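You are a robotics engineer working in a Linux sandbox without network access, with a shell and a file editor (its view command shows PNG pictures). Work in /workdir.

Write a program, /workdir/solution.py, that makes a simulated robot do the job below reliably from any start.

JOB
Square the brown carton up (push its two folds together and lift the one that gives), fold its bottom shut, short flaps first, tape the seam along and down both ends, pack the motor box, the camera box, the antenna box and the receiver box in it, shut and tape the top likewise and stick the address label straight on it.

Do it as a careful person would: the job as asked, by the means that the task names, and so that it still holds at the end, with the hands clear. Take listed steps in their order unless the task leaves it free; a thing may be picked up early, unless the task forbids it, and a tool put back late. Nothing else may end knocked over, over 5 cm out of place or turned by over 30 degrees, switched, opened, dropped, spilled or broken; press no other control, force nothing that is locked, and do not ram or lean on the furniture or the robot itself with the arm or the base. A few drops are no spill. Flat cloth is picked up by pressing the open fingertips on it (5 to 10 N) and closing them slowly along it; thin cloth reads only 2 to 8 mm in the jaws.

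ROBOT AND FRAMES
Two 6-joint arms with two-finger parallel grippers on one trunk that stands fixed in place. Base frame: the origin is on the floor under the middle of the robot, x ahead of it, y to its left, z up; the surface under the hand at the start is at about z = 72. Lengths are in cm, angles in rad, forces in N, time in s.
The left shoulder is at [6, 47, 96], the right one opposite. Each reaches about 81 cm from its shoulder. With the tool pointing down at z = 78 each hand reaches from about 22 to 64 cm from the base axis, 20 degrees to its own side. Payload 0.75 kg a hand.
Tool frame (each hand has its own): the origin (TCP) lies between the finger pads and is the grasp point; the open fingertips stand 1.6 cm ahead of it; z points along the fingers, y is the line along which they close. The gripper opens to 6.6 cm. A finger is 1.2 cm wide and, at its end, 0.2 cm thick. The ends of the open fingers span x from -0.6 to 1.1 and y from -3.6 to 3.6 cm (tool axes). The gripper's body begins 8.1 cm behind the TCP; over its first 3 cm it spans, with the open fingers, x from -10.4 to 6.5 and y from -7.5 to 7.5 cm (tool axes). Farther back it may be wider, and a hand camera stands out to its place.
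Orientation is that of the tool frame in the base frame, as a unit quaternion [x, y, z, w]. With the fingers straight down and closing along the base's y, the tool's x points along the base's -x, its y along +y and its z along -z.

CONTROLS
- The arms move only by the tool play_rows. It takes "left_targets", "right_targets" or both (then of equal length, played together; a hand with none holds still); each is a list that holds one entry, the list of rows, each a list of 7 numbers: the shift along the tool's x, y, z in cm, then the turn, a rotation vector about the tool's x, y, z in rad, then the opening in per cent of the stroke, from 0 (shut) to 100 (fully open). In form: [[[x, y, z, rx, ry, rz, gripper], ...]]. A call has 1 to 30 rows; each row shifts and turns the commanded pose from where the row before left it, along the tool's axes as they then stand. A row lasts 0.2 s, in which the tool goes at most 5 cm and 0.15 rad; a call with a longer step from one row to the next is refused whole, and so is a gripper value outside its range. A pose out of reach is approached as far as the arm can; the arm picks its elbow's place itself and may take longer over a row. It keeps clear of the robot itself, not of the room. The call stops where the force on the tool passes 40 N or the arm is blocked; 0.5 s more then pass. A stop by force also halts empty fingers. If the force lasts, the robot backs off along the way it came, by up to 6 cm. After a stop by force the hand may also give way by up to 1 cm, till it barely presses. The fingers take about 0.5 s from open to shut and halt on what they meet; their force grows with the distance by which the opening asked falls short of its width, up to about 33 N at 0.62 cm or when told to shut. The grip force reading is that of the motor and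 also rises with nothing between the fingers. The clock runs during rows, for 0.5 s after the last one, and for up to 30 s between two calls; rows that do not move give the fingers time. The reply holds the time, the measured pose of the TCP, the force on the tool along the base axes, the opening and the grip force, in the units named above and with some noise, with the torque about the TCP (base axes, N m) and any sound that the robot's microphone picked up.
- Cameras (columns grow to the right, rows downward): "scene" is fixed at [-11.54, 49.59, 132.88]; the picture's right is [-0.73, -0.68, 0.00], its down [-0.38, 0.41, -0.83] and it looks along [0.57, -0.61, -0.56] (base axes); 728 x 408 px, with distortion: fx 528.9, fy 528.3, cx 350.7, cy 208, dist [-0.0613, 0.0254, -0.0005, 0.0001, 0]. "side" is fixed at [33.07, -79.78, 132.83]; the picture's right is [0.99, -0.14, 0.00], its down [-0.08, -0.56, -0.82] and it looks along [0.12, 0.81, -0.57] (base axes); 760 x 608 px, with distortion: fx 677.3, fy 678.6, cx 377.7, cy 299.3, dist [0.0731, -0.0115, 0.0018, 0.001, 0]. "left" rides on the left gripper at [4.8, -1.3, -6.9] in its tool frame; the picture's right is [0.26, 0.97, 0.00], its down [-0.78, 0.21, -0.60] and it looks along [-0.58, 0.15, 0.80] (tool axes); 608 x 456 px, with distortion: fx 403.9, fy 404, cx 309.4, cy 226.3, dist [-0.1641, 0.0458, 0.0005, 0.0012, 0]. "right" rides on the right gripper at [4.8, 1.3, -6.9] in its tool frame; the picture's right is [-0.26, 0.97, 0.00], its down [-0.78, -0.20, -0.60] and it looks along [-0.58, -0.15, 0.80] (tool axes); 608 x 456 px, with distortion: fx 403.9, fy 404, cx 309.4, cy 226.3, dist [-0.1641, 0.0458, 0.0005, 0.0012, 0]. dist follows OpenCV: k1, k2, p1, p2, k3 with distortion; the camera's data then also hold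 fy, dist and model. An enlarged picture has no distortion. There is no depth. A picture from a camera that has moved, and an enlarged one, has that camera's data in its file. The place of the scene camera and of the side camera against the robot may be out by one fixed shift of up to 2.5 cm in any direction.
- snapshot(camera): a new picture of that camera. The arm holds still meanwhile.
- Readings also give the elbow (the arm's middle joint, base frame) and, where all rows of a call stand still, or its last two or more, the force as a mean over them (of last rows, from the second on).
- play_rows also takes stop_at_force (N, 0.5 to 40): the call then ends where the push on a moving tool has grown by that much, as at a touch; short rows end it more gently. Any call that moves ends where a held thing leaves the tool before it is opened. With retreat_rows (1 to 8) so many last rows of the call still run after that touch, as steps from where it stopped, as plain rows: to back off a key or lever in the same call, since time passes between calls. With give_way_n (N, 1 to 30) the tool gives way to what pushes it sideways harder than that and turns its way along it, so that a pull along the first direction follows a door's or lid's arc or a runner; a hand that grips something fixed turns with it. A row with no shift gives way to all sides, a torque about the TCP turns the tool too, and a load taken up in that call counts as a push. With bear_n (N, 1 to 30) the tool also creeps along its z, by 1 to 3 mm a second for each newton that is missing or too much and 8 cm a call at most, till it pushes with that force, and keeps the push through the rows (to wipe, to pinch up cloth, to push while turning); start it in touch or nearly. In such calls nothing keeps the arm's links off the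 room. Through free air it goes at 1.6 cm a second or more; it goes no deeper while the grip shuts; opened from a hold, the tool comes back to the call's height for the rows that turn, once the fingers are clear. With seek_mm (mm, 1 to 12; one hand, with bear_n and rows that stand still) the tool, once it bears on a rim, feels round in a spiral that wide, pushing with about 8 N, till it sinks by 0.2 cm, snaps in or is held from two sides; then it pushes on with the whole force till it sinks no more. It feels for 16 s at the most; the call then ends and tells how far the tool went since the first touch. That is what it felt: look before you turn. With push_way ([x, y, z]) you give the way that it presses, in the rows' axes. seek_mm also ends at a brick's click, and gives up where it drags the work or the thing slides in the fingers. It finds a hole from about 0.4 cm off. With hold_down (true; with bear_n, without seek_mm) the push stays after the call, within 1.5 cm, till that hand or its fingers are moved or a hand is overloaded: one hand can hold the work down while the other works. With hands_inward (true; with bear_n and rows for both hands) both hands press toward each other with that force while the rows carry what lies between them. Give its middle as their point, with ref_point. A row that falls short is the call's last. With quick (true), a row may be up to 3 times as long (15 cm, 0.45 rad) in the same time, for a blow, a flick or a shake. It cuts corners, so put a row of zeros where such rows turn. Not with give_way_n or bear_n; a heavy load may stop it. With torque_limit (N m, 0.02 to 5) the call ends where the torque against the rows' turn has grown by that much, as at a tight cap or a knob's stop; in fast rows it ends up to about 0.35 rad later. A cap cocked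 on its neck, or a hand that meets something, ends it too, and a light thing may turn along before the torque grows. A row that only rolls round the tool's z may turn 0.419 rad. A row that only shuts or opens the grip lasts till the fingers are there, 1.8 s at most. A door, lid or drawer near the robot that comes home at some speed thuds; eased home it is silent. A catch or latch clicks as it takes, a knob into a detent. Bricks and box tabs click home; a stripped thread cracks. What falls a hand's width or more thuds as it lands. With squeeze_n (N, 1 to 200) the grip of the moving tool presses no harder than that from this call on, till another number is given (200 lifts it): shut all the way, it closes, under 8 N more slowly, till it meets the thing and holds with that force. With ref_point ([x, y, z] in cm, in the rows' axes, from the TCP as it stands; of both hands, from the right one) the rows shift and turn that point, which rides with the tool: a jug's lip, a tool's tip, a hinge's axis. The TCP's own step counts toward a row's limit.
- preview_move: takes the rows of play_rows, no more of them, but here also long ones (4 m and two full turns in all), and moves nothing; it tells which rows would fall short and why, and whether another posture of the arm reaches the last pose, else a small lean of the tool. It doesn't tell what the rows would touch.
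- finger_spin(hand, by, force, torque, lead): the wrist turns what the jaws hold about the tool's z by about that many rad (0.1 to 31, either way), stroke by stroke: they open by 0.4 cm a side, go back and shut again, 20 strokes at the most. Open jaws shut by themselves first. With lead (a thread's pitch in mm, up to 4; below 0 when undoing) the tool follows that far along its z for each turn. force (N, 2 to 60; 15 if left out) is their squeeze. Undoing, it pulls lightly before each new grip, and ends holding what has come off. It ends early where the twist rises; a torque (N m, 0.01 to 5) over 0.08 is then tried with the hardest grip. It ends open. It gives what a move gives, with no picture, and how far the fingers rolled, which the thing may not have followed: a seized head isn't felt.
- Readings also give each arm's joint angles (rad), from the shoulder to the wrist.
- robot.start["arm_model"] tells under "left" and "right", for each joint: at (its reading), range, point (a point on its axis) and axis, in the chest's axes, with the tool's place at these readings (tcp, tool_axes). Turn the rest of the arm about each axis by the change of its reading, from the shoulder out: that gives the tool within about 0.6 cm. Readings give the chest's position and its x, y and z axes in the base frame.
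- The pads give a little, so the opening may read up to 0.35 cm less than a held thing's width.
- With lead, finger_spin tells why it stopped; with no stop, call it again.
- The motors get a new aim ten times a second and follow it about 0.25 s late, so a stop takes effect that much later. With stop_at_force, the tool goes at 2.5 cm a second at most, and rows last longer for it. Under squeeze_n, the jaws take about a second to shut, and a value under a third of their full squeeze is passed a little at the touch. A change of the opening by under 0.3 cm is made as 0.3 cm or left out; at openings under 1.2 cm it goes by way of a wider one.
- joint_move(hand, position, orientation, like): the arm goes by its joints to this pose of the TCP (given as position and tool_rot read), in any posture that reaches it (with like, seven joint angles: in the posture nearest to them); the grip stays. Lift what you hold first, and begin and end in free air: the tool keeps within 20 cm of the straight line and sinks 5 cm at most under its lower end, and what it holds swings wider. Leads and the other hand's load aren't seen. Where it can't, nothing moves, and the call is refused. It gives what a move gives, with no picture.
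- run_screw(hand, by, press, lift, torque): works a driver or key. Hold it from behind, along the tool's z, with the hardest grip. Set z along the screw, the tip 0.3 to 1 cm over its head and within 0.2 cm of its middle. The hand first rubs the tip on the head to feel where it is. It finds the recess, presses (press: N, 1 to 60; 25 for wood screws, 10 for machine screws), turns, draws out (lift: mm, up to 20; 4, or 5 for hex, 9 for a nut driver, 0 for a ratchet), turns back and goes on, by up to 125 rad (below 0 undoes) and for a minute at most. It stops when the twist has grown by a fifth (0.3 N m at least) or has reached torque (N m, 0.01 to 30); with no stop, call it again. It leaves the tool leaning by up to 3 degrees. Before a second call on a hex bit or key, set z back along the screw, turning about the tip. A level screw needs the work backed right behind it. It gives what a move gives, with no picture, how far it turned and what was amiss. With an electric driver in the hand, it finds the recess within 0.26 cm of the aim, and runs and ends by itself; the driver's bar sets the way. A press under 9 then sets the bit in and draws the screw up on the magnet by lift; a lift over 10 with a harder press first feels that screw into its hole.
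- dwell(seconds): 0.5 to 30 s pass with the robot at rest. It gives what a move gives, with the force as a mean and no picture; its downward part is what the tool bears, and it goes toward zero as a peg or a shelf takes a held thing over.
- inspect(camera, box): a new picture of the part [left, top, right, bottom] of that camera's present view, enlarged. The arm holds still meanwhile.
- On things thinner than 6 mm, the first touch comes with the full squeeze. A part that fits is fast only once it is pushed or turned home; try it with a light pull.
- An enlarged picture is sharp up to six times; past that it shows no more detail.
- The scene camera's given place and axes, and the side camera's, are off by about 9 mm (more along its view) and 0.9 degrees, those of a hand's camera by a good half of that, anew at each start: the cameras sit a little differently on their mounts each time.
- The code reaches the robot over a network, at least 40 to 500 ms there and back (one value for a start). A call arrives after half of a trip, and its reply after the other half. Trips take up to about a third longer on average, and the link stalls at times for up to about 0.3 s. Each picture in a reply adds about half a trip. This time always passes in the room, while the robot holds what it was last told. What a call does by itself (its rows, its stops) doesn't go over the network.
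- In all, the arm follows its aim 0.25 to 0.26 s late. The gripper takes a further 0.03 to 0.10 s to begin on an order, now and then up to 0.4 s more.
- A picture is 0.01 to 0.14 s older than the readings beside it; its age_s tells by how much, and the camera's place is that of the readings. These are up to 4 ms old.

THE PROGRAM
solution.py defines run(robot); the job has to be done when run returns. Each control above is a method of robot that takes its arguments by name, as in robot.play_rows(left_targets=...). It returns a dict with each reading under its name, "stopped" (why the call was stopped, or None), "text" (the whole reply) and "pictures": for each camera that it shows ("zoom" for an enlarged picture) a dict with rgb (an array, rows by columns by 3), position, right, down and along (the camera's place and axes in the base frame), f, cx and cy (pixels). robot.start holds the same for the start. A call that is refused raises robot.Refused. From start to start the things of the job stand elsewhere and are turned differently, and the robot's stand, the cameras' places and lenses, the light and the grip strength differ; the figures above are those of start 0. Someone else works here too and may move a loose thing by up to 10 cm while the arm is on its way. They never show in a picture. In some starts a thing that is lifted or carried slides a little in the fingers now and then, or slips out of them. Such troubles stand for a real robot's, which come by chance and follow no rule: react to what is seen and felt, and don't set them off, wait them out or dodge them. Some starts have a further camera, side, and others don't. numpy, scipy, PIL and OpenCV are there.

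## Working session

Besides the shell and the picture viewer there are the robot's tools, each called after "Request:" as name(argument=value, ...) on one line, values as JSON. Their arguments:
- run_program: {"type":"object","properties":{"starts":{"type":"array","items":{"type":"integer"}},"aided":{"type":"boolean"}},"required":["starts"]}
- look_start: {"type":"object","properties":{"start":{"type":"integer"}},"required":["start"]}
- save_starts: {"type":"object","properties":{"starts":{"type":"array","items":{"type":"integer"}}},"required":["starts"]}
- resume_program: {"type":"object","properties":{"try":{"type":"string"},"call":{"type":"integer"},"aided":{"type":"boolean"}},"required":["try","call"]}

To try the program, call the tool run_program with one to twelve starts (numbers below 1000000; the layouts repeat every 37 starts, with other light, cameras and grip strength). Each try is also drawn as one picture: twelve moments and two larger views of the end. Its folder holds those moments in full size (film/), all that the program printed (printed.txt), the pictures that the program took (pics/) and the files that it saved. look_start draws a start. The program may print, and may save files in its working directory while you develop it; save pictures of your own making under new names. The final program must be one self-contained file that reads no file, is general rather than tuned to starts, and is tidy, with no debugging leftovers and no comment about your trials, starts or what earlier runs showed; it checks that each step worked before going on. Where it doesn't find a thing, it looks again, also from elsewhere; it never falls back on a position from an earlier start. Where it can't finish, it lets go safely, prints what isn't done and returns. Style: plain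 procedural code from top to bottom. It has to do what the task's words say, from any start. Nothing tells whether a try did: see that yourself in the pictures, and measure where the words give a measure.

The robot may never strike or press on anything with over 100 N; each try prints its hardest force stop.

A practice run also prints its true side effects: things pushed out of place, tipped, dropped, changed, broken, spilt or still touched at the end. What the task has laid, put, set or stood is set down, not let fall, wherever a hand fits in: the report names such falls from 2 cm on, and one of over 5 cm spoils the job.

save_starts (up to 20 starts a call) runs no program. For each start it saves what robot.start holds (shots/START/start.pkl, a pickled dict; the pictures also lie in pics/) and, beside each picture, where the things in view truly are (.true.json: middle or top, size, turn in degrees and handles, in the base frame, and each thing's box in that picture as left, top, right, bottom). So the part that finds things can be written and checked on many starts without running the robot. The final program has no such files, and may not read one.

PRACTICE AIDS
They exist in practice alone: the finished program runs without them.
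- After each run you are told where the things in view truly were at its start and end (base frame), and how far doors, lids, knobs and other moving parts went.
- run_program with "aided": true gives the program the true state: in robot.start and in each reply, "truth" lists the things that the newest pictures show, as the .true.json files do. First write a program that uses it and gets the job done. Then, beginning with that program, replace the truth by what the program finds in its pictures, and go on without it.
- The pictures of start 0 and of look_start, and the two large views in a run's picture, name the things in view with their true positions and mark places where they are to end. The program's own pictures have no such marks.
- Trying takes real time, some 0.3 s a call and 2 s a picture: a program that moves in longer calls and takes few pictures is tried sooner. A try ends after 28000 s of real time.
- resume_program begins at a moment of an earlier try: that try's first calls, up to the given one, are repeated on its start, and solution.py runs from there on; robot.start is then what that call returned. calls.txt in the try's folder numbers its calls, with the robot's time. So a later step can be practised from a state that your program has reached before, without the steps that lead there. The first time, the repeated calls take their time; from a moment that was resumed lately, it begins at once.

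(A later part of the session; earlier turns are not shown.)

```bash
cd /workdir; cat src/7_turn.py
```

```text
# ---------------------------------------------------------------- turning the carton

def choose_bench():
    """The place of the table where the standing carton and both hands have the most room."""
    u, options = -Y, []
    swept = np.vstack([(15.5 * CIRCLE + Z * z) @ frame(u, Z).T + 17 * Z for z in (-11.6, -6, 0, 6, 11.6)] + [14 * CIRCLE + Z * z for z in (1, 7)])
    for foot in (vec(x, y, TABLE) for x in np.arange(37, 42) for y in range(-17, -7)):
        rooms = [clearance(hand, [clamp_pose(hand, foot + 6.7 * Z, u, roll, 13, back) for back in (0, 3)], 0, ("carton",))
                 for hand in HANDS for roll in (5, 80)]
        options.append((min(gap(foot + swept, ("table", "carton")), *rooms, 2.2) - 0.1 * abs(foot[0] - 39.5) - 0.05 * abs(foot[1] + 10), foot))
    JOB["bench"] = max(options, key=lambda option: option[0])[1]


def check_clamp():
    print('   span', norm(pose("left")[0] - pose("right")[0]))
    if abs(norm(pose("left")[0] - pose("right")[0]) - LENGTH) > 1.6:
        raise Trouble("the hands do not hold the carton")


def roll_carton(hang, **changes):
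    """Give the carton a quarter roll away from the robot and set it on the bench.

    The shut hands clamp its end walls at `hang` from its middle, as it is to end: just above its centre of weight.
    """
    carton = JOB["carton"]
    rolled = {**carton, **changes, **dict(x=JOB["bench"][0], y=JOB["bench"][1], yaw=-90, lying=not carton["lying"], shear=90)}
    start = carton_frame(carton)[0] + turn(Z, carton["yaw"] + 90) @ turn(Y, -90) @ hang
    end, shares, force = carton_frame(rolled)[0] + hang, np.linspace(0, 1, 9), 10 if rolled["under"] else 7

    def seam(k):
        return heading(carton["yaw"] - k * (carton["yaw"] + 90))

    def hold(hand, way, k, height=None, back=0.0):
        (roll, by, tilt), point = way, start + k * (end - start)
        point[2] = height or point[2]
        return clamp_pose(hand, point, seam(k), roll + k * by, tilt, back)

    def merit(hand, way):
        ends = [[hold(hand, way, k), hold(hand, way, k, back=3), hold(hand, way, k, point[2] + 5, 3)] for k, point in enumerate((start, end))]
        rooms = [clearance(hand, poses, 0, ("carton",)) for poses in (*ends, [hold(hand, way, k, 89) for k in shares[::2]])]
        return min(*rooms, 1.8) - 0.003 * way[0] - 0.03 * (90 - way[1]) - 0.02 * way[2]

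    def stage(k, height=None, back=0.0, pushing=0):
        return {hand: at(*hold(hand, ways[hand], k, height, back), 0, -SIDE[hand] * pushing * seam(k)) for hand in HANDS}

    options = list(itertools.product((0, 12, 25), (90, 78, 65, 50), (3, 8, 13)))
    ways = {hand: max(options, key=partial(merit, hand)) for hand in HANDS}
    print('   ways', ways, [merit(hand, ways[hand]) for hand in HANDS])
    if min(merit(hand, ways[hand]) for hand in HANDS) < -1.5:
        raise Trouble("the hands have no room to roll the carton")
    reach(stage(0, start[2] + 5, 3))
    move(stage(0, back=2.4))
    settle(*HANDS)
    move(stage(0), *[stage(0, pushing=force)] * 3, stage(0, start[2] + 1.5, pushing=force), speed=0.6)
    check_clamp()
    set_carton(**rolled)
    JOB["rolled"] = True
    move(*[stage(k, 89, pushing=force) for k in shares], stage(1, end[2] + 1.2, pushing=force), speed=1.5, swing=0.1)
    check_clamp()
    move(*[stage(1, pushing=force)] * 2, *[stage(1)] * 2, stage(1, back=2), speed=0.6)
    move(stage(1, back=3), stage(1, end[2] + 5, 4))


def find_rolled_carton(views, radius):
    """Find the carton near the bench, lying or standing, whichever fits the pictures better."""
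    fits = []
    for lying in (False, True):
        set_carton(x=JOB["bench"][0], y=JOB["bench"][1], yaw=-90, lying=lying, shear=90)
        fits += [JOB["carton"]] if find_carton((), views, radius) and abs(JOB["carton"]["yaw"] + 90) < 45 else []
    print('   lying', [(carton["lying"], carton["match"]) for carton in fits])
    set_carton(**max(fits, key=lambda carton: carton["match"], default={}))
    return bool(fits)


def stand_up():
    """Stand the carton on the bench with the flaps up that are to be folded next; one that is not yet taped is squared first."""
    for _ in range(4):
        if "rolled" in JOB:
            locate("carton", find_rolled_carton, HANDS, JOB["bench"] + 12 * Z, 42, -Y)
        if not JOB["carton"]["lying"]:
            return
        if JOB["carton"]["under"]:
            roll_carton(1.4 * Z)
        else:
            square_up()
            roll_carton(0.3 * Z)
    raise Trouble("the carton does not roll over")


def corner_hold(hand, point, yaw, skew, tilt, back, force, lead):
    """A hand astride one of two opposite upright edges; `yaw` is the seam's way to the left and `skew`, 1 or -1, picks the diagonal."""
    s, corner, bisector = SIDE[hand], turn(Z, yaw) @ vec(LENGTH, skew * BREADTH, 0) / 2, yaw + 45 * skew
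    facing = (bisector + 95) / 2
    inward = s * heading(facing)
    tip = point - s * (corner - 2 * heading(2 * bisector - facing)) - (0.4 + back) * inward
    return at(tip, frame(inward * cos(tilt) - Z * sin(tilt), np.cross(Z, inward)), 4, s * force * turn(Z, -lead) @ unit(corner))


def twist_carton(by, force):
    """Slide the standing carton to the bench while turning it by as much of an angle as one hold allows.

    Between two holds it stands farther from the robot's deck, if there is room.
    """
    middle, yaw, goal = carton_frame(JOB["carton"])[0], JOB["carton"]["yaw"], JOB["bench"]
    holds = []
    for skew in (1, -1):
        diagonal = 102 + wrap(yaw + 34.6 * skew - 102, 180)
        if 44 < diagonal < 160:
            holds.append((np.clip(by, 48 - diagonal, 158 - diagonal), diagonal - 34.6 * skew, skew))
    step, start, skew = min(holds, key=lambda hold: abs(by - hold[0]))
    if abs(by - step) > 7:
        places = np.linspace(vec(39.5, -10, TABLE), goal, 6)
        goal = next((place for place in places if gap(place + 14 * CIRCLE + 4 * Z, ("table", "carton")) > 1.5), goal)
    shares = np.linspace(0, 1, 12)

    def hold(hand, tilts, k, back=0.0, force=0.0, rise=0.0):
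        point = middle + (3 + rise) * Z + k * (goal - middle) * (1, 1, 0)
        return corner_hold(hand, point, start + k * step, skew, np.interp(k, (0, 1), tilts), back, force, np.clip(k * step, -12, 12))

    def merit(hand, tilts):
        poses = [hold(hand, tilts, *place)[:2] for place in [(0, 4, 0, 5), (0, 3), *zip(shares), (1, 3), (1, 4, 0, 5)]]
        clear = clearance(hand, poses, 4, ("carton",))
        if clear < 0.5:
            return clear - 9
        return min(0.25, *[ease(hand, inverse(hand, *target)) for target in poses]) - 0.001 * abs(tilts[0] - tilts[1]) - 0.001 * tilts[0]

    tilts = {hand: max(itertools.product((30, 40, 50, 60, 70), repeat=2), key=partial(merit, hand)) for hand in HANDS}

    def stage(*place):
        return {hand: hold(hand, tilts[hand], *place) for hand in HANDS}

    reach(stage(0, 4, 0, 5))
    move(stage(0, 2.5))
    settle(*HANDS, within=0.3)
    move(stage(0), *[stage(0, 0, force)] * 2, speed=0.7)
    move(*[stage(k, 0, force) for k in shares], speed=1.4)
    move(stage(1)); twlog('eased', start + step)
    move(stage(1, 3), speed=1.4)
    move(stage(1, 4, 0, 5))
    set_carton(x=goal[0], y=goal[1], yaw=yaw + step)


def centre_carton(*free):
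    """Look at the standing carton, and bring it to the bench with u to the right if it is not there; returns its middle and u."""
    for _ in range(7):
        middle, u = locate_carton(*free)
        off = wrap(-90 - JOB["carton"]["yaw"] - 30) + 30
        bench, force = JOB["bench"], 9 if JOB["carton"]["under"] else 5
        if abs(off) < 7 and norm((middle - bench)[:2]) < 1.8:
            return middle, u
        twist_carton(off, force)
    raise Trouble("the carton does not turn into place")


def swap_ends():
    """Name the carton's ends the other way round, so that centring it turns it half round."""
    carton = JOB["carton"]
    set_carton(yaw=carton["yaw"] - 180, **{flap: carton[other] for flap, other in zip(FLAPS, FLAPS[2:] + FLAPS[:2])})


def turn_over():
    """Turn the carton from its taped bottom up to its open top up."""
    if not JOB["carton"]["under"]:
        centre_carton()
        roll_carton(vec(-1.1, 0, 0.3), **{**UNFOLDED, "under": 90})
    stand_up()
```

```bash
cd /workdir; cat src/8_flaps.py src/9_tape.py src/9a_pack.py src/9c_job.py
```

```text
# ---------------------------------------------------------------- the flaps

def flap_axes(outward, angle):
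    """The way along a flap from its hinge and the normal of its outer face."""
    return Z * cos(angle) - outward * sin(angle), outward * cos(angle) + Z * sin(angle)


def spring(stiffness, angle, lever):
    """The force with which a flap that is folded for the first time pushes back."""
    return stiffness * np.radians(0.425 * abs(angle) + 5.4) / lever


def short_flap_stage(middle, u, angle, off=0.0, rise=0.0):
    """Each hand's inner finger on a short flap; past the level, the outer finger closes on the wall and pinches the fold."""
    v, stage = np.cross(Z, u), {}
    opening = OPEN if angle <= 90 else np.clip(4.8 * sin(angle) - 0.3 * cos(angle) + np.interp(angle, (100, 125), (1.6, 0.3)), 1.2, OPEN)
    force = spring(50, angle, 4.8) if angle > -5 and not off else 0
    for hand in HANDS:
        along, normal = flap_axes(SIDE[hand] * u, angle)
        tip = middle + SIDE[hand] * (11.2 + opening / 2) * u + 3.5 * v + (5.25 + rise) * Z + 4.8 * along + (0.3 + off) * normal
        stage[hand] = at(tip, frame(v * sin(25) - Z * cos(25), -u), opening, -force * (normal if angle < 90 else Z * sin(angle)))
    return stage


def fold_short_flaps(middle, u):
    """Fold both short flaps right in, so that they spring back to about level."""
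    stage = partial(short_flap_stage, middle, u)
    reach(stage(-20, 2, 2))
    move(stage(-20, 1))
    settle(*HANDS)
    move(*[stage(angle) for angle in range(-17, 169, 5)], *[{hand: at(*target[:2], 0, NONE) for hand, target in stage(175).items()}] * 4)
    move(*[{hand: at(opening=4.6, push=NONE) for hand in HANDS}] * 3)
    move(stage(100, 1), stage(60, 3), stage(60, 3, 8), speed=1.5)
    set_carton(left=95, right=95)


def long_flap_target(hand, top, u, way, angle, opening, moment=0.0, off=0.0, rise=0.0):
    """A hand that comes down along the seam and bends its long flap inward (way 1) or outward (-1) with a fingertip.

    Open, it stands astride the flap. The two hands push in one line, so that the carton neither slides nor twists.
    """
    outward, inward = SIDE[hand] * np.cross(Z, u), -SIDE[hand] * u
    along, normal = flap_axes(way * outward, way * angle)
    tip = 7.65 * outward + 5.4 * along
    if way * angle < 0:
        tip, normal = 7.65 * outward + LONG_FLAP * along - 2.2 * Z, way * outward
    tip += (0.4 + off) * normal - way * opening / 2 * outward + (0.4 - np.interp(angle, (20, 60), (0, 1)) * (opening > 0)) * inward + rise * Z
    return at(top + tip, frame((0.8 + 0.15 * way) * inward - Z, outward), opening, -moment / 5.4 * normal)


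def bend_long_flaps(top, u, end, astride=True):
    """Bend both long flaps at once to an angle; they spring back about half way."""
    way, starts = np.sign(end), vec(JOB["carton"]["near"], JOB["carton"]["far"])

    def stage(share, moment=0.0, off=0.0, rise=0.0):
        angles = starts + share * (end - starts)
        openings = np.interp(way * angles, (5, 35), (4.6, 2.5)) * astride
        return {hand: long_flap_target(hand, top, u, way, angle, opening, moment, off, rise) for hand, angle, opening in zip(HANDS, angles, openings)}

    reach(stage(0, 0, 1.7, 6))
    move(stage(0, 0, 1.7), speed=1.5)
    settle(*HANDS, within=0.3)
    for k in range(4): move(*[stage(share, np.interp(share, (0, 0.3, 0.9, 1), (0, 25, 33, 33 if astride else 48))) for share in np.linspace(k/4, (k+1)/4, 6)], speed=1); flog(end)
    move(stage(0.9), stage(0.55, 0, 0.5), stage(0.5, 0, 0.8, 6), speed=1.2)
    set_carton(near=0.55 * end, far=0.55 * end)


def lift_off(hand, by):
    tip = aim(hand)[0]
    move({hand: at(tip + 0.5 * Z, push=NONE)}, {hand: at(tip + by)}, speed=2)


def fold_flaps():
    """Fold the short flaps and then the long ones, till the pictures show all four folded."""
    for _ in range(6):
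        middle, u = centre_carton(*FLAPS)
        near, right, far, left = (JOB["carton"][flap] for flap in FLAPS)
        if min(near, far) > 39:
            return
        if min(left, right) < 60 and max(near, far) < 20:
            fold_short_flaps(middle, u)
        elif min(near, far) < 18:
            bend_long_flaps(middle + 5.5 * Z, u, 60)
        else:
            bend_long_flaps(middle + 5.5 * Z, u, 90, astride=False)
    raise Trouble("the flaps do not stay folded")


def hold_flaps(top, u):
    """Press both long flaps down near the left end, with one of the left hand's fingers on each."""
    tool, point = frame(u - Z, -np.cross(Z, u)), top - 8 * u
    reach({"left": at(point + 9 * Z, tool, OPEN)})
    go("left", point + 5 * Z)
    settle("left")
    move({"left": at(point + 3 * Z, push=-3 * Z)}, *[{"left": at(point + 0.2 * Z, opening=5, push=-16 * Z)}] * 2, speed=0.7)
    set_carton(near=90, far=90)
    if not -1.3 < (pose("left")[0] - top)[2] < 1.2:
        raise Trouble("the long flaps do not lie flat")
# ---------------------------------------------------------------- taping

GRASP, NOSE, ROLLER = vec(-7.7, -1.6, -1.0), vec(15.4, -1.6, -2.4), vec(14.4, -5.05, 0)
HANDLE = np.vstack([point + 0.5 * (CIRCLE * cos(slope) + Z * sin(slope)) for slope in (-90, -45, 0, 45, 90)
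                    for point in corners(block((-8.55, -1.6, 0), np.eye(3), (11.6, 1.1, 2.4)))]
                   + [corners(block((-2.2, -1.6, 0), np.eye(3), (0.5, 3.2, 4)))])


def locate_gun():
    middle = JOB["gun"][0]
    return locate("tape gun", lambda views, radius: find_gun(views, middle, radius), ["right"], middle, 36)


def gun_arc(place, angle=0, tilt=0, slide=0):
    """The hand on the handle, with the fingers tilted toward the gun's nose, while the gun stands on that at an angle.

    While it is still low, a gun that lies far away slides to where the arm can stand it upright.
    """
    axes = turn(Z, place[1])
    nose = place[0] + axes @ NOSE
    nose = nose - axes[:, 0] * min(angle / 28, 1) * max(0, norm((nose - shoulder("right"))[:2]) - 53)
    return nose + axes @ turn(Y, angle) @ (GRASP - slide * X - NOSE), axes @ turn(Y, -tilt) @ frame(-Z, Y)


def hung_gun(swivel, slide, depth):
    """The gun's origin and axes in the tool's axes; at a swivel of 0 it is in line with the fingers."""
    axes = turn(Y, swivel) @ np.column_stack([Z, Y, -X])
    return depth * X - axes @ (GRASP - slide * X), axes


def note_gun(*hung):
    origin, axes = hung_gun(*hung)
    load = np.vstack([middle + skin(-half, half, 2) @ axes.T for middle, _, half in gun_parts(origin, axes)])
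    ARM["right"].update(load=load, holds=("gun",), point=origin + axes @ ROLLER)
    JOB["hung"] = hung


def take_gun():
    """Take the gun by its handle and lift it in a light grip, so that it swivels till it hangs from the fingers."""
    views = locate_gun()
    tip, tool = gun_arc(JOB["gun"])
    reach({"right": at(tip + 7 * Z, tool, 4.5)})
    seen = JOB["gun"][0]
    if not find_gun(views + [picture("right")], seen, 3) or norm(JOB["gun"][0] - seen) > 2:
        raise Trouble("the tape gun is no longer where it was")
    tip, tool = gun_arc(JOB["gun"])
    go("right", tip + 3.5 * Z, tool)
    settle("right")
    go("right", tip, speed=1.2)
    squeeze("right", 8)
    check_gun()
    note_gun(-3, 0.5, 1.3)
    WORLD.pop("gun", None)
    move(*[{"right": at(*gun_arc(JOB["gun"], angle, angle / 7))} for angle in range(10, 91, 10)], speed=1.5)
    shift("right", 0.8 * Z)
    squeeze("right", 200)
    shift("right", 4 * Z - 3 * heading(JOB["gun"][1]), speed=1.5)
    check_gun()


def measure_gun():
    """See by the outline of its handle how the gun hangs between the fingers."""
    check_gun()
    view, (tip, tool) = picture("right"), pose("right")
    view["hidden"][:] = False
    red = (tint(view, "red") > 0.3) & (np.linalg.norm((shade(view) - ARM["right"]["white"])[..., :2], axis=-1) > 0.4)
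    count, patches, stats, _ = cv2.connectedComponentsWithStats(cv2.erode(red.astype(np.uint8), None))
    if count < 2:
        raise Trouble("the tape gun's handle is not to be seen")
    patch = cv2.dilate((patches == 1 + stats[1:, cv2.CC_STAT_AREA].argmax()).astype(np.uint8), None)
    view["handle"] = cv2.fillConvexPoly(np.full(red.shape, -1, np.float32), cv2.convexHull(cv2.findNonZero(patch)), 1)

    def model(swivel, slide, depth, aside):
        origin, axes = hung_gun(swivel, slide, depth)
        return [("handle", [tip + (origin + aside * Y + HANDLE @ axes.T) @ tool.T])]

    (swivel, slide, depth, _), quality = fit([view], model, (*JOB["hung"], 0), (2, 0.4, 0.3, 0.2))
    print('   hung', vec(swivel, slide, depth, quality))
    if quality < 0.7 or not -11 < swivel < 14:
        raise Trouble("the tape gun does not hang as it should")
    note_gun(swivel, slide + 0.6, depth)


def check_gun():
    if not 1.5 < width("right") < 3:
        raise Trouble("the right hand does not hold the tape gun")


def lay_gun_down():
    """Stand the gun on its nose where it came from and lower its handle."""
    home, (swivel, slide, _) = JOB["gun home"], JOB["hung"]
    arc = [gun_arc(home, 58 * share, (32 + swivel) * share, slide) for share in np.linspace(1, 0, 7)]
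    reach({"right": at(arc[0][0] + 6 * Z, arc[0][1])})
    move(*[{"right": at(*target)} for target in arc], speed=1.3)
    release("right", 4.5)
    shift("right", 8 * Z)
    JOB["gun"], WORLD["gun"] = home, gun_parts(home[0], turn(Z, home[1]))


def roller_pose(point, u, lean):
    """The right hand's pose that puts the middle of the roller at a point, with the gun leaning along u."""
    axes = turn(np.cross(Z, u), lean) @ np.column_stack([-Z, -u, np.cross(Z, u)])
    tool = axes @ hung_gun(*JOB["hung"])[1].T
    return point - tool @ ARM["right"]["point"], tool


def run_tape(top, u):
    """Roll tape from the middle of the seam over the right end, down it and up again to press it on, and cut it off."""
    def roller(along, rise, lean, push=NONE):
        across = np.interp(rise, (-1.8, 0.6), (-0.7, 0)) * np.cross(Z, u)
        return {"right": at(*roller_pose(top + along * u + across + rise * Z, u, lean), push=push)}

    reach(roller(24, 5, 10))
    measure_gun()
    move(roller(6, 5, 25), roller(-2, 3, 25))
    settle("right")
    move(*[roller(-2, 0.6, 25, -4 * Z)] * 2, speed=0.5); see('down')
    (tip, tool), (swivel, slide, depth) = pose("right"), JOB["hung"]
    note_gun(swivel, slide + ((tip + tool @ ARM["right"]["point"] - top)[2] - 1.2) / cos(25), depth)
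    move(roller(-2, 1.2, 25, -7 * Z))
    move(roller(9, 1.2, 33, -7 * Z), speed=0.8); see('edge')
    move(roller(10.8, 1, 42, -6 * Z), roller(11, 0.6, 62, -4 * Z), speed=0.8, swing=0.06); see('leant')
    move(roller(13.6, 0, 62, -2 * Z), roller(13.2, -1.8, 62), speed=0.8); see('over')
    move(roller(12.5, -2.8, 62, -3 * u), {**roller(11.5, -2.8, 62, -7 * u), "left": at(push=3 * u - 20 * Z)}, speed=0.4); see('w2')
    move(roller(11.5, -5, 62, -7 * u), speed=0.4); see('tab')
    move(roller(11.5, 0.8, 62, -7 * u), speed=0.4); see('up')
    move({**roller(12, -5.6, 62, -4 * u), "left": at(push=-16 * Z)}, speed=0.6); see('again')
    move(*[roller(12.5 + out, -5.6, lean, -3 * u) for out, lean in ((0, 62), (0, 50), (0.05, 40), (0.5, 30))], speed=1.2, swing=0.06)
    move(roller(22, -5.6, 30), speed=0.8); see('off')
    move(roller(22, 3, 20))


def shows_tape(top, u, view):
    """Whether the right half of the seam and the end below it differ in colour from the card on both sides."""
    v, colours = np.cross(Z, u), shade(view)[..., :2]
    colours[view["hidden"][::2, ::2]] = np.nan
    for middle, way in [(top + along * u, u) for along in (0, 5, 9)] + [(top + LENGTH / 2 * u - down * Z, 0.5 * Z) for down in (1.6, 3.4)]:
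        patch = middle + np.stack(np.meshgrid(*[np.linspace(-1, 1, 7)] * 2), -1) @ (way, v)
        pixels = [(project(view, patch + across * v) / 2).astype(np.float32) for across in (0, -5.3, 5.3)]
        strip, *sides = (np.median(cv2.remap(colours, where, None, cv2.INTER_NEAREST, borderValue=(np.nan,) * 2), axis=(0, 1)) for where in pixels)
        contrasts = [norm(strip - side) for side in sides if np.isfinite(strip - side).all()]
        print('   contrast', np.round(contrasts, 2))
        if min(contrasts, default=0) < 0.045:
            return False
    return (view["eye"] - top) @ u > LENGTH / 2 + 6


def tape_half():
    """Tape the right half of the seam and down the right end."""
    middle, u = centre_carton(*FLAPS)
    top = middle + 5.5 * Z
    hold_flaps(top, u)
    take_gun()
    run_tape(top, u)
    lift_off("left", 5 * Z)
    lay_gun_down()
    locate("tape", lambda views, _: shows_tape(top, u, views[0]), ["right"], top + 6 * u, 34, u)


# ---------------------------------------------------------------- packing

PACKING = {"motor box": (2.2, -3.5), "camera box": (2.3, 3.4), "antenna box": (-5.7, -3.4), "receiver box": (-4.9, 2.6)}
FLOOR = TABLE + 0.8


def pack_box(name):
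    """Set a box down in its corner of the carton; the hand leans toward the middle, where there is room for it."""
    middle, u = centre_carton(*FLAPS)
    if max(JOB["carton"]["near"], JOB["carton"]["far"]) > -18:
        bend_long_flaps(middle + 5.5 * Z, u, -72)
        middle, u = centre_carton(*FLAPS)
    (along, across), size, v = PACKING[name], vec(*BOXES[name][1]), np.cross(Z, u)
    views = locate_box(name, ["right"])
    grasps = [(Z * max(size[2] - 1.8, 0.9) - (abs(along) - np.clip(abs(along), 2.5, 3.3)) * end * X, frame(-Z, -end * Y)) for end in (1, -1)]
    opening = min(size[1] + 2.2, OPEN)

    def merit(grasp):
        poses = [above(*box_pose(JOB[name], *grasp), rise) for rise in (0, 6)]
        clear = min(clearance("right", poses, opening, (name, "deck")), 1)
        return clear if clear < 0 else clear + min(ease("right", inverse("right", *poses[0])), 0.5) - 0.1 * poses[0][1][0, 0]

    tip, tool = max(grasps, key=merit)
    take_box(name, views, "right", tip, tool, opening)
    axes = turn(u, 12.5 * np.sign(across)) @ turn(Z, bearing(along * tool[0, 0] * u))
    foot = vec(*middle[:2], FLOOR + 0.11 * size[1]) + along * u + across * v
    tip, tool = foot + axes @ tip, axes @ tool
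    reach({"right": at(tip + 21 * Z, tool)})
    go("right", tip + 12 * Z)
    settle("right")
    go("right", tip + 2 * Z, speed=1.5)
    go("right", tip - 0.2 * Z, speed=0.6)
    check_hold("right", name)
    if (pose("right")[0] - tip)[2] > 1:
        go("right", tip + 21 * Z, speed=2)
        raise Trouble(f"something is in the way of the {name}")
    release("right", size[1] + 1)
    JOB[name] = foot, bearing(u)
    go("right", tip + 8 * Z, speed=2)
    total, count = agreement([picture("right")], [(BOXES[name][0], [corners(block(foot + size[2] / 2 * Z, turn(Z, bearing(u)), size))])])
    go("right", tip + 19 * Z)
    print('   in carton', total / (count + 1), count)
    if total <= -0.6 * count:
        raise Trouble(f"the {name} is not to be seen in the carton")


# ---------------------------------------------------------------- the job

def back_off(hand):
    """Take a hand a little way out of where it is, by the first straight move that is in reach."""
    tip, tool = aim(hand)
    for way in (unit(Z - tool[:, 2]), Z, -tool[:, 2], unit(shoulder(hand) + 20 * Z - tip)):
        if straight(hand, ARM[hand]["q"], [(tip, tool, 0, NONE), (tip + 10 * way, tool, 0, NONE)], [6]):
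            return go(hand, tip + 10 * way, speed=1.5)


def note_loss(hand):
    """Where a thing has left a hand, expect it below that hand."""
    name, tip = ARM[hand]["holds"][0], pose(hand)[0]
    if name in BOXES:
        JOB[name] = vec(*tip[:2], DECK if tip[0] < DECK_FRONT else TABLE), 0
    ARM[hand].update(load=None, holds=None, point=NONE)


def let_go():
    """Take the pressure off, back both hands away and put down what they hold."""
    for hand in HANDS:
        if ARM[hand]["holds"] and width(hand) < 1.5:
            note_loss(hand)
    loose = {hand: at(opening=min(width(hand) + 2, OPEN) if ARM[hand]["load"] is None else None, push=NONE) for hand in HANDS}
    move(loose, loose, loose)
    for hand in HANDS:
        back_off(hand)
    for hand in HANDS:
        if ARM[hand]["holds"] == ("gun",):
            lay_gun_down()
        elif ARM[hand]["holds"]:
            put_on_deck(hand)


def attempt(step, *args):
    """Do a step; where it goes wrong, get the hands clear and begin it again."""
    for tries_left in (3, 2, 1, 0):
        try:
            return step(*args)
        except (Trouble, LINK["robot"].Refused) as trouble:
            print(f"{step.__name__.replace('_', ' ')}: {trouble}")
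            if step is not let_go:
                attempt(let_go)
            if not tries_left:
                raise Trouble(trouble) from None


def make_room():
    attempt(look_round)
    JOB["gun home"] = JOB["gun"]
    while any(JOB[name][0][2] == TABLE for name in BOXES):
        attempt(park_box)


def put_carton_up():
    attempt(open_up)
    choose_bench()
    attempt(stand_up)


def tape_seam():
    attempt(tape_half)
    swap_ends()
    attempt(tape_half)


def pack_boxes():
    attempt(turn_over)
    for name in PACKING:
        attempt(pack_box, name)


def run(robot):
    connect(robot)
    shut = partial(attempt, fold_flaps)
    steps = [("finding the things", make_room), ("squaring the carton up", put_carton_up), ("folding its bottom shut", shut),
             ("taping the bottom", tape_seam), ("packing the boxes", pack_boxes), ("shutting the top", shut),
             ("taping the top", tape_seam), ("sticking the label on", partial(attempt, stick_label))]
    try:
        while steps:
            steps[0][1]()
            del steps[0]
        attempt(travel, {hand: (REST, OPEN) for hand in HANDS})
    except Trouble as trouble:
        print(f"Stopped, because {trouble}. Not done: {', '.join(name for name, _ in steps) or 'going to rest'}.")
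```

```bash
cd /workdir; cat src/3_things.py src/4_find.py src/5_boxes.py
```

```text
# ---------------------------------------------------------------- the things

BOXES = {"motor box": ("blue box", (5.2, 5.2, 4.0)), "camera box": ("yellow box", (5.6, 4.4, 3.6)),
         "antenna box": ("green box", (9.2, 3.8, 2.8)), "receiver box": ("red box", (6.6, 4.4, 2.4))}
LENGTH, BREADTH, HEIGHT, CARD, TOP = 22.74, 15.66, 10.1, 0.36, 5.3
SHORT_FLAP, LONG_FLAP = 6.84, 7.6
FLAPS = ("near", "right", "far", "left")
UNFOLDED = dict.fromkeys((*FLAPS, "under"), 0)
LABEL_HEIGHT, GUN_HEIGHT = 79.5, 74.9
CIRCLE = np.array([heading(angle) for angle in range(0, 360, 20)])


def placed(x, y, z, yaw, parts):
    """Blocks given as (middle, size) in a thing's own axes, put in the base frame."""
    axes = turn(Z, yaw)
    return [block(vec(x, y, z) + axes @ middle, axes, size) for middle, size in parts]


def find_box(name, views, middle, radius):
    """Look for a box within a radius of a point on the surface that it stands on."""
    colour, size = BOXES[name]

    def parts(x, y, yaw):
        return placed(x, y, middle[2], yaw, [(Z * size[2] / 2, size)])

    guess = spot(views, middle[2] + size[2] - 0.5, [(colour, 0, 0, *size[:2], 1), (colour, 0, 0, size[0] + 5, size[1] + 5, -1)],
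                 middle, radius, range(0, 180, 10))
    guesses = [guess + (0, 0, more) for more in (0, 45, 90, 135)]
    found, quality = fit(views, lambda *x: [(colour, [corners(part) for part in parts(*x)])], guesses, (0.6, 0.6, 10), 0.3)
    if quality < 0.2 or not in_view(views, parts(*found)):
        return False
    WORLD[name], JOB[name] = parts(*found), (vec(*found[:2], middle[2]), found[2])
    return True


def flat_carton(x, y, yaw):
    return placed(x, y, TABLE, yaw, [((0, 0, 0.45), (36.3, HEIGHT, 0.9)), ((-3.7, 0, 0.2), (28.9, HEIGHT + 2 * SHORT_FLAP, 0.4)),
                                     ((-7.4, 0, 0.2), (21.5, HEIGHT + 2 * LONG_FLAP, 0.4)),
                                     ((7.4, 0, 1.1), (21.5, HEIGHT + 2 * LONG_FLAP, 0.4))])


def find_flat_carton(views, middle, radius):
    guess = spot(views, TABLE + 0.7, [("brown", 0, 0, 36, 25, 1), ("brown", 0, 0, 42, 31, -0.5)], middle, radius, range(-160, -19, 5))
    found, quality = fit(views, lambda *x: [("brown", [corners(part) for part in flat_carton(*x)])], guess, (1, 1, 3))
    if quality < 0.75 or not in_view(views, flat_carton(*found)):
        return False
    WORLD["carton"], JOB["flat carton"] = flat_carton(*found), (vec(*found[:2], TABLE), found[2])
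    return True


def carton_frame(carton):
    """The middle of the carton and its axes: along the seam, across it, and toward the flaps that are worked on."""
    u, place = heading(carton["yaw"]), vec(carton["x"], carton["y"], TABLE)
    if carton["lying"]:
        return place + BREADTH / 2 * (cos(carton["shear"]) * u + sin(carton["shear"]) * Z), np.column_stack([u, Z, np.cross(u, Z)])
    return place + Z * (HEIGHT / 2 + (0.2 if carton["under"] else LONG_FLAP)), turn(Z, carton["yaw"])


def carton_faces(carton):
    """The walls and flaps as quadrangles; a flap's angle is 0 in line with its wall and 90 when shut."""
    slant = heading(carton["shear"]) * BREADTH / 2
    folds = [X * LENGTH / 2 * a + slant * b for a, b in ((-1, -1), (1, -1), (1, 1), (-1, 1), (-1, -1))]
    faces = []
    for a, b, depth, flap in zip(folds, folds[1:], (LONG_FLAP, SHORT_FLAP) * 2, FLAPS):
        along = unit(b - a)
        inward = vec(-along[1], along[0], 0)
        faces.append([a - Z * HEIGHT / 2, b - Z * HEIGHT / 2, b + Z * HEIGHT / 2, a + Z * HEIGHT / 2])
        for way, angle in ((Z, carton[flap]), (-Z, carton["under"])):
            hinge = way * (HEIGHT / 2 + 0.4 * max(sin(angle), 0))
            rim = hinge + depth * (way * cos(angle) + inward * sin(angle))
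            faces.append([a + 0.5 * along + hinge, b - 0.5 * along + hinge, b - 0.5 * along + rim, a + 0.5 * along + rim])
    middle, axes = carton_frame(carton)
    return middle + np.array(faces) @ axes.T


def set_carton(**changes):
    """Note what is known of the carton, and keep the arms clear of it."""
    carton = JOB["carton"] = {**JOB.get("carton", {}), **changes}
    axes = turn(Z, carton["yaw"])
    local = carton_faces(carton).reshape(-1, 3) @ axes
    WORLD["carton"] = [block(axes @ (local.min(0) + local.max(0)) / 2, axes, np.ptp(local, axis=0))]


def find_carton(free, views, radius):
    """Fit the squared carton's place, and the angles named in `free`, to the pictures."""
    names = [name for name in ("x", "y", "yaw", *free) if name not in FLAPS]
    carton, steps = dict(JOB["carton"]), (1.5, 1.5, 5, 12)[:len(names)]

    def model(*values, **changes):
        faces = carton_faces({**carton, **dict(zip(names, values)), **changes})
        return [("carton", [*faces, faces[::3].reshape(-1, 3)])]

    guess = vec(*[carton[name] for name in names])
    around = [guess + np.pad((*heading(way)[:2] * radius * 0.6, yaw), (0, len(names) - 3)) for way in (0, 90, 180, 270) for yaw in (-30, 30)]
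    around += [guess + (0, aside, 0, 30 - guess[3]) for aside in (-8, 0, 8) if "shear" in free]
    for guesses, least in ((guess, 0.88), ([guess, *around], 0.77)):
        found, quality = fit(views, model, guesses, steps)
        flaps = [flap for flap in FLAPS if flap in free]
        for flap in flaps * 2:
            expected = JOB["carton"][flap]
            carton[flap] = max(expected + np.arange(-180, 181, 6), key=lambda angle: -1e9 if not -95 < angle < 100 else
                               agreement(views, model(*found, **{flap: angle}))[0] - 2 * abs(angle - expected))
            found, quality = fit(views, model, found, np.divide(steps, 2)) if flap == flaps[-1] else (found, quality)
        if quality > least and all(found[3:] < 100):
            set_carton(**{**carton, **dict(zip(names, found)), "match": agreement(views, model(*found))[0]})
            return in_view(views, WORLD["carton"])
    return False


def find_label(views, middle, radius, least=0.45):
    """Look for the label on its feeder; its yaw points toward the feeder."""
    def parts(x, y, yaw):
        return placed(x, y, LABEL_HEIGHT, yaw, [((0, 0, 0), (9, 6, 0.05)), ((4.15, 0, -3.75), (10.9, 11.7, 7.5))])

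    patches = [("white", 1.5, 0, 6, 6, 1.5), ("dark", 7.2, 0, 5, 11.5, 1), ("dark", 2, 4.5, 6, 2.6, 0.5), ("dark", 2, -4.5, 6, 2.6, 0.5)]
    guess = spot(views, LABEL_HEIGHT, patches, middle, radius, range(-50, 51, 5))
    found, quality = fit(views, lambda *x: [(colour, [corners(part)]) for colour, part in zip(("white", "dark"), parts(*x))],
                         guess, (0.6, 0.6, 4))
    if quality < least or not in_view(views, parts(*found)[:1]):
        return False
    WORLD["label"], WORLD["feeder"] = parts(*found)[:1], placed(*found[:2], LABEL_HEIGHT, found[2], [((3.8, 0, -3.75), (12, 11.8, 7.5))])
    JOB["label"] = vec(*found[:2], LABEL_HEIGHT), found[2]
    return True


def gun_layers(origin, axes):
    """The tape gun's coloured parts, seen from the side of its red hub; its x runs from the handle to the roller."""
    def drum(radius, low, high):
        return origin + np.vstack([vec(3.85, 1, z) + radius * CIRCLE for z in (low, high)]) @ axes.T

    handle = corners(block(origin + axes @ vec(-8.55, -1.6, 0), axes, (12.6, 2.1, 3.4)))
    return [("red", [drum(3.55, 2.4, 2.5), handle]), ("orange", [drum(5.4, -2.4, 2.4)])]


def gun_parts(origin, axes):
    parts = [((-8.5, -1.6, 0), (12.8, 2.2, 3.6)), ((3.85, 1, 0), (10.7, 6, 5.8)), ((3.85, 1, 0), (6, 10.7, 5.8)), ((11.4, -3.2, 0), (8.6, 6.1, 5.8))]
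    return [block(origin + axes @ middle, axes, size) for middle, size in parts]


def find_gun(views, middle, radius):
    patches = [("red", 3.85, 1, 5, 5, 1), ("red", -8.5, -1.6, 12, 2, 1), ("orange", 3.85, 1, 11, 11, 1.5), ("red", -8.5, -1.6, 14, 7, -1)]
    guess = spot(views, TABLE + 5, patches, middle, radius, range(-60, 61, 5))
    (x, y, yaw), quality = fit(views, lambda x, y, yaw: gun_layers(vec(x, y, GUN_HEIGHT), turn(Z, yaw)), guess, (0.6, 0.6, 3), 0.2)
    parts = gun_parts(vec(x, y, GUN_HEIGHT), turn(Z, yaw))
    if quality < (0.4 if radius > 5 else 0.1) or not in_view(views, parts[:2]):
        return False
    WORLD["gun"], JOB["gun"] = parts, (vec(x, y, GUN_HEIGHT), yaw)
    return True


def find_leaflet(points):
    """The tall leaflet at the back, as a block behind the leaning plane that holds the most landmarks."""
    points = np.array([point for point in points if point[0] > 55 and abs(point[1] + 15) < 45 and gap(point[None]) > 1.8]).reshape(-1, 3)
    planes = []
    for yaw in range(-40, 41, 2):
        depths = points @ turn(Z, yaw) @ turn(Y, 20) @ X
        planes += [(np.sum(np.abs(depths - depth) < 0.6), yaw, depth) for depth in depths[::10]]
    count, yaw, depth = max(planes, default=(0, 0, 0))
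    if count < 40:
        return block((80, -15, TABLE), np.eye(3), (36, 70, 56))
    axes = turn(Z, yaw) @ turn(Y, 20)
    local = points @ axes
    left = np.percentile(local[np.abs(local[:, 0] - depth) < 0.6, 1], 95) + 3
    foot = (TABLE - depth * axes[2, 0]) / axes[2, 2]
    return block(axes @ vec(depth + 10, left - 23, foot + 13), axes, (20, 46, 32))


# ---------------------------------------------------------------- looking

SIGHT = {hand: frame(vec(-0.43, -0.12 * SIDE[hand], 0.9), Y) for hand in HANDS}
SURVEY = {
    "left": [(0.78, 0.15, 1.3, 0.42, 1.1, 1.03), (0.77, 0.53, 0.82, 0.11, 1.68, 0.44), (0.65, 0.6, 1.08, 0.06, 1.23, -0.9),
             (0.86, 0.19, 1.18, -0.58, 1.79, -1.64), (0.99, 0.34, 1.65, -1.13, 1.08, -0.97), (0.91, 0.19, 1.77, -0.53, 0.74, -0.89),
             (-0.03, 0.02, 1.83, 0.98, 1.67, 0.28), (-0.45, 0.14, 2.23, 1.61, 1.62, 0.32)],
    "right": [(0.82, 0.2, 1.48, -0.1, 1.56, 1.27), (0.21, 0.03, 1.75, 0.89, 1.37, 1.0), (-0.14, 0.06, 1.6, 1.15, 1.26, 1.27),
              (-0.36, 0.51, 1.62, 1.42, 1.83, 0.97), (-0.44, 0.07, 1.52, 0.26, 2.0, -0.37), (0.16, 0.02, 2.07, 0.86, 1.04, -0.89),
              (0.74, 0.12, 1.47, -0.1, 1.21, -0.61), (0.64, 0.59, 0.84, 0.22, 1.54, -0.29)]}


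def viewpoint(hand, point, far, around, used, line):
    """The nearest free posture from which a hand's camera sees a point, not close to the places used before.

    Where a line is given, the camera looks along it from its own end if it can.
    """
    options = []
    for slope, azimuth, roll in itertools.product((48, 60, 72), range(0, 360, 30), range(0, 360, 30)):
        eye = point + far * (cos(slope) * heading(azimuth) + sin(slope) * Z)
        tool = frame(point - eye, heading(roll + 15)) @ SIGHT[hand].T
        q = inverse(hand, eye - tool @ LENS[hand], tool)
        if q is not None and ease(hand, q) > 0.2 and abs(q[3]) < 2 and all(norm(eye - other) > far / 2 for other in used):
            askew = 0.01 * abs(slope - 60) if line is None else 0.05 * slope + 0.04 * abs(wrap(azimuth - bearing(SIDE[hand] * line)))
            options.append((effort(q, ARM[hand]["q"]) + askew, eye, q))
    other_arm = cKDTree(np.vstack(body(OTHER[hand], around, OPEN)))
    for _, eye, q in sorted(options, key=lambda option: option[0]):
        sight = np.linspace(point, eye, 12)
        if (room(hand, q, OPEN) > 3 and other_arm.query(np.vstack(body(hand, q, OPEN) + [sight[4:]]))[0].min() > 5.5
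                and gap(sight[2:], ("carton", "gun")) > 1):
            return q, eye
    return None, None


def locate(name, find, hands, point, far, line=None):
    """Look at a point with some hands' cameras till `find` makes out the thing, each time from elsewhere and farther off."""
    used, views = [], []
    for more in (0, 6, 14, 20):
        postures = {hand: ARM[hand]["q"] if hand in hands or busy(hand) else REST for hand in HANDS}
        ready = []
        for hand in hands:
            q, eye = viewpoint(hand, point, far + more, postures[OTHER[hand]], used, line)
            if q is not None:
                postures[hand], ready, used = q, ready + [hand], used + [eye]
        travel({hand: (q, OPEN) for hand, q in postures.items() if not busy(hand)})
        views = [view for view in views if view["hand"] not in ready] + [picture(hand) for hand in ready]
        if views and find(views, 12 + more):
            return views
    raise Trouble(f"the {name} is not to be seen")


def look_round():
    """Calibrate the arms from pictures all round the table and find the things in them."""
    WORLD["unseen"] = [block((50, 0, TABLE), np.eye(3), (80, 200, 22)), block((80, 0, TABLE), np.eye(3), (36, 200, 56))]
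    views = []
    for order in (1, -1):
        for postures in list(zip(*SURVEY.values()))[::order]:
            travel({hand: (np.array(q) - (0, 0.1 * (order < 0), 0, 0, 0, 0), OPEN) for hand, q in zip(HANDS, postures)})
            views += [picture(hand) for hand in HANDS]
        points = calibrate(views)
        if points is not None:
            break
    else:
        raise Trouble("the pictures do not show enough to calibrate the arms")
    searches = {"label": (find_label, "left", vec(55, 16, LABEL_HEIGHT), 22), "gun": (find_gun, "right", vec(50, -55, TABLE), 22),
                "flat carton": (find_flat_carton, "right", vec(44, -22, TABLE), 22)}
    searches.update({name: (partial(find_box, name), "left", vec(43, 12, TABLE), 32) for name in BOXES})
    for name, (find, hand, middle, radius) in searches.items():
        if not find(views, middle, radius):
            locate(name, lambda views, _: find(views, middle, radius), [hand], middle, 42)
    del WORLD["unseen"]
    WORLD["leaflet"] = [find_leaflet(points)]


# ---------------------------------------------------------------- the boxes

PARKING = [vec(x, y, DECK) for x in (3.5, 13.5) for y in (4.8, -4.8, -14.4)]


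def locate_box(name, hands):
    middle = JOB[name][0]
    hand = min(hands, key=lambda hand: norm(middle - shoulder(hand)) + 5 * SIDE[hand])
    return locate(name, lambda views, radius: find_box(name, views, middle, radius), [hand], middle + 2 * Z, 30)


def box_pose(place, tip, tool):
    """A pose given in the axes of a box that stands at a place (middle of its foot, yaw), put in the base frame."""
    middle, yaw = place
    return middle + turn(Z, yaw) @ tip, turn(Z, yaw) @ tool


def best_grasp(name, place):
    """The roomiest way to take a box from the table: (merit, hand, tip, tool, opening), in the axes of the box."""
    size = vec(*BOXES[name][1])
    options = []
    for across, skew, roll, tilt, slide, spare in itertools.product(
            (X, -X, Y, -Y), (0, -18, 18), (0, -13, 13), (0, -20, 20, -35, 35, -48, 48), (0, -1, 1), (2.4, 1.3)):
        closing, along = turn(Z, skew) @ across, np.cross(across, Z)
        wide = abs(across @ size) / cos(skew) / cos(roll) + 2 * abs(sin(skew))
        if wide < 5.8:
            tool = turn(along, roll) @ frame(np.cross(closing, Z) * sin(tilt) - Z * cos(tilt), closing)
            opening = min(wide + spare, OPEN)
            tip = (Z * max(size[2] - 2.2, 0.95, 0.8 + opening / 2 * abs(sin(roll)))
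                   + along * (slide * (abs(along @ size) / 2 - 1.4) + along @ tool[:, 2]))
            awkward = 0.01 * abs(tilt) + 0.25 * abs(slide) + 0.02 * abs(skew) + 0.04 * abs(roll)
            options.append((0.5 * (opening - wide) - awkward, tip, tool, opening))
    best = (-9.0, None, None, None, None)
    for (merit, tip, tool, opening), hand in itertools.product(sorted(options, key=lambda option: -option[0]), HANDS):
        if merit + 1.5 > best[0]:
            clear = clearance(hand, [above(*box_pose(place, tip, tool), rise) for rise in (0, 3, 6)], opening, (name, "carton"))
            if clear > 0.15:
                merit += min(clear, 1.5) - 0.1 * (box_pose(place, tip, tool)[1][:, 0] @ vec(1, 0, 1) > 0)
                best = max(best, (merit, hand, tip, tool, opening), key=lambda option: option[0])
    return best


def best_push(name):
    """The push that brings a box to the best place for a grasp: (merit there, hand, tool, from, to, force downward).

    Where the fingers have no room behind the box, they bear on its top and draw it along.
    """
    (middle, yaw), size = JOB[name], vec(*BOXES[name][1])
    points = middle + skin(size * (-0.5, -0.5, 0), size * (0.5, 0.5, 1)) @ turn(Z, yaw).T
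    best = (-9.0, None, None, None, None, None)
    for way in map(heading, range(0, 360, 30)):
        if middle[0] + 6 * way[0] < min(middle[0], 38) or min(gap(points + k * way, (name, "table", "carton")) - min(0.8, 0.2 * k) for k in (2, 4, 6)) < 0:
            continue
        rim = (size[:2] / 2 / (np.abs(way @ turn(Z, yaw))[:2] + 1e-6)).min()
        pushes = []
        for hand, tilt, azimuth, roll in itertools.product(HANDS, (-25, -10, 10, 25, 38, 48), (-50, -25, 0, 25, 50), (0, 90, -90)):
            lean = bearing(middle - shoulder(hand)) + azimuth
            tool = frame(heading(lean) * sin(tilt) - Z * cos(tilt), heading(lean + 90 + roll))
            behind = middle + Z - (rim + 1.5 + max(0, -way @ tool[:, 2]) * 1.5 * size[2]) * way
            for start, force in [(behind, 0)] * (tilt > 0) + [(middle + size[2] * Z - 0.6 * way, 6)] * (tilt < 20):
                poses = [above(start, tool, rise) for rise in (0, 3, 6)] + [(start + 4 * way, tool), (start + 7.5 * way, tool)]
                clear = clearance(hand, poses, 0, (name, "carton"))
                if clear > 0.8 and (force or clearance(hand, poses[:2], 0, ("carton",)) > 0.3):
                    pushes.append((min(clear, 2) - 0.02 * abs(tilt) - force, hand, tool, start, start + 7.5 * way, force))
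        if pushes:
            push = max(pushes, key=lambda push: push[0])[1:]
            merit = best_grasp(name, (middle + 5 * way, yaw))[0] - 0.5 * (gap(points + 5 * way, set(WORLD) - {"carton"}) < 0.5) - 0.15 * push[-1]
            best = max(best, (merit, *push), key=lambda option: option[0])
    return best


def reach_alone(hand, tip, tool, opening):
    travel({hand: (inverse(hand, tip, tool), opening), OTHER[hand]: (REST, OPEN)})


def push_box(hand, tool, start, end, force):
    back = end + (0.2 * Z if force else unit(start - end))
    reach_alone(hand, *above(start, tool, 6), 0)
    go(hand, *above(start, tool, 1.5))
    settle(hand)
    move({hand: at(start, push=-force * Z)}, {hand: at(end)}, speed=1.2)
    move({hand: at(back, push=NONE)}, {hand: at(*above(back, tool, 6))})


def take_box(name, views, hand, tip, tool, opening):
    """Take a box by a grasp given in its axes and lift it clear."""
    size, (middle, yaw) = vec(*BOXES[name][1]), JOB[name]
    reach_alone(hand, *above(*box_pose(JOB[name], tip, tool), 6), opening)
    if not find_box(name, views + [dict(picture(hand), close=True)], middle, 3) or norm(JOB[name][0] - middle) > 1.2:
        raise Trouble(f"the {name} is no longer where it was")
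    JOB[name] = JOB[name][0], yaw + wrap(JOB[name][1] - yaw, 90 if size[0] == size[1] else 180)
    grasp = box_pose(JOB[name], tip, tool)
    go(hand, *above(*grasp, 3))
    settle(hand)
    go(hand, *grasp, speed=1.2)
    grip(hand, 0, 4)
    check_hold(hand, name)
    ARM[hand].update(load=(skin(size * (-0.5, -0.5, 0), size * (0.5, 0.5, 1)) - tip) @ tool, holds=(name, tip, tool, opening))
    WORLD.pop(name, None)
    go(hand, *above(*grasp, 6), speed=1.5)
    check_hold(hand, name)


def check_hold(hand, name):
    if width(hand) < 1.5:
        raise Trouble(f"the {hand} hand does not hold the {name}")


def put_on_deck(hand):
    """Set the box that a hand holds on the robot's deck; the back row is filled first, to leave room for a hand that leans."""
    name, tip, tool, opening = ARM[hand]["holds"]
    size, options = vec(*BOXES[name][1]), []
    for (rank, middle), yaw in itertools.product(enumerate(PARKING), range(0, 360, 45)):
        poses = [above(*box_pose((middle, yaw), tip, tool), rise) for rise in (0, 6)]
        if clearance(hand, poses, opening, ("deck",)) > 0.7:
            askew = 20 * (yaw % 90 > 0) + 4 * (yaw % 180 > 0 and size[0] > size[1])
            options.append((effort(inverse(hand, *poses[1]), ARM[hand]["q"]) + 3 * max(0, poses[1][1][0, 2]) + askew + 5 * rank, (middle, yaw)))
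    if not options:
        raise Trouble(f"there is no room for the {name} on the deck")
    place = min(options, key=lambda option: option[0])[1]
    tip, tool = box_pose(place, tip, tool)
    reach({hand: at(tip + 6 * Z, tool)})
    go(hand, tip + 1.5 * Z)
    go(hand, tip - 0.1 * Z, speed=0.7)
    check_hold(hand, name)
    release(hand, opening)
    JOB[name], WORLD[name] = place, placed(*place[0], place[1], [(Z * size[2] / 2, size)])
    go(hand, *above(tip, tool, 6))


def park_box():
    """Put the box that is easiest to take on the robot's deck, out of the carton's way and in reach of the right hand."""
    name = max(BOXES, key=lambda name: best_grasp(name, JOB[name])[0] if JOB[name][0][2] == TABLE else -99)
    for pushes in range(4):
        views = locate_box(name, HANDS)
        if JOB[name][0][2] == DECK:
            return
        merit, hand, tip, tool, opening = best_grasp(name, JOB[name])
        better, *push = best_push(name) if merit < 1.6 and pushes < 3 else (merit,)
        if better < merit + 0.4:
            break
        push_box(*push)
    if hand is None:
        raise Trouble(f"no hand can get at the {name}")
    take_box(name, views, hand, tip, tool, opening)
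    put_on_deck(hand)
```

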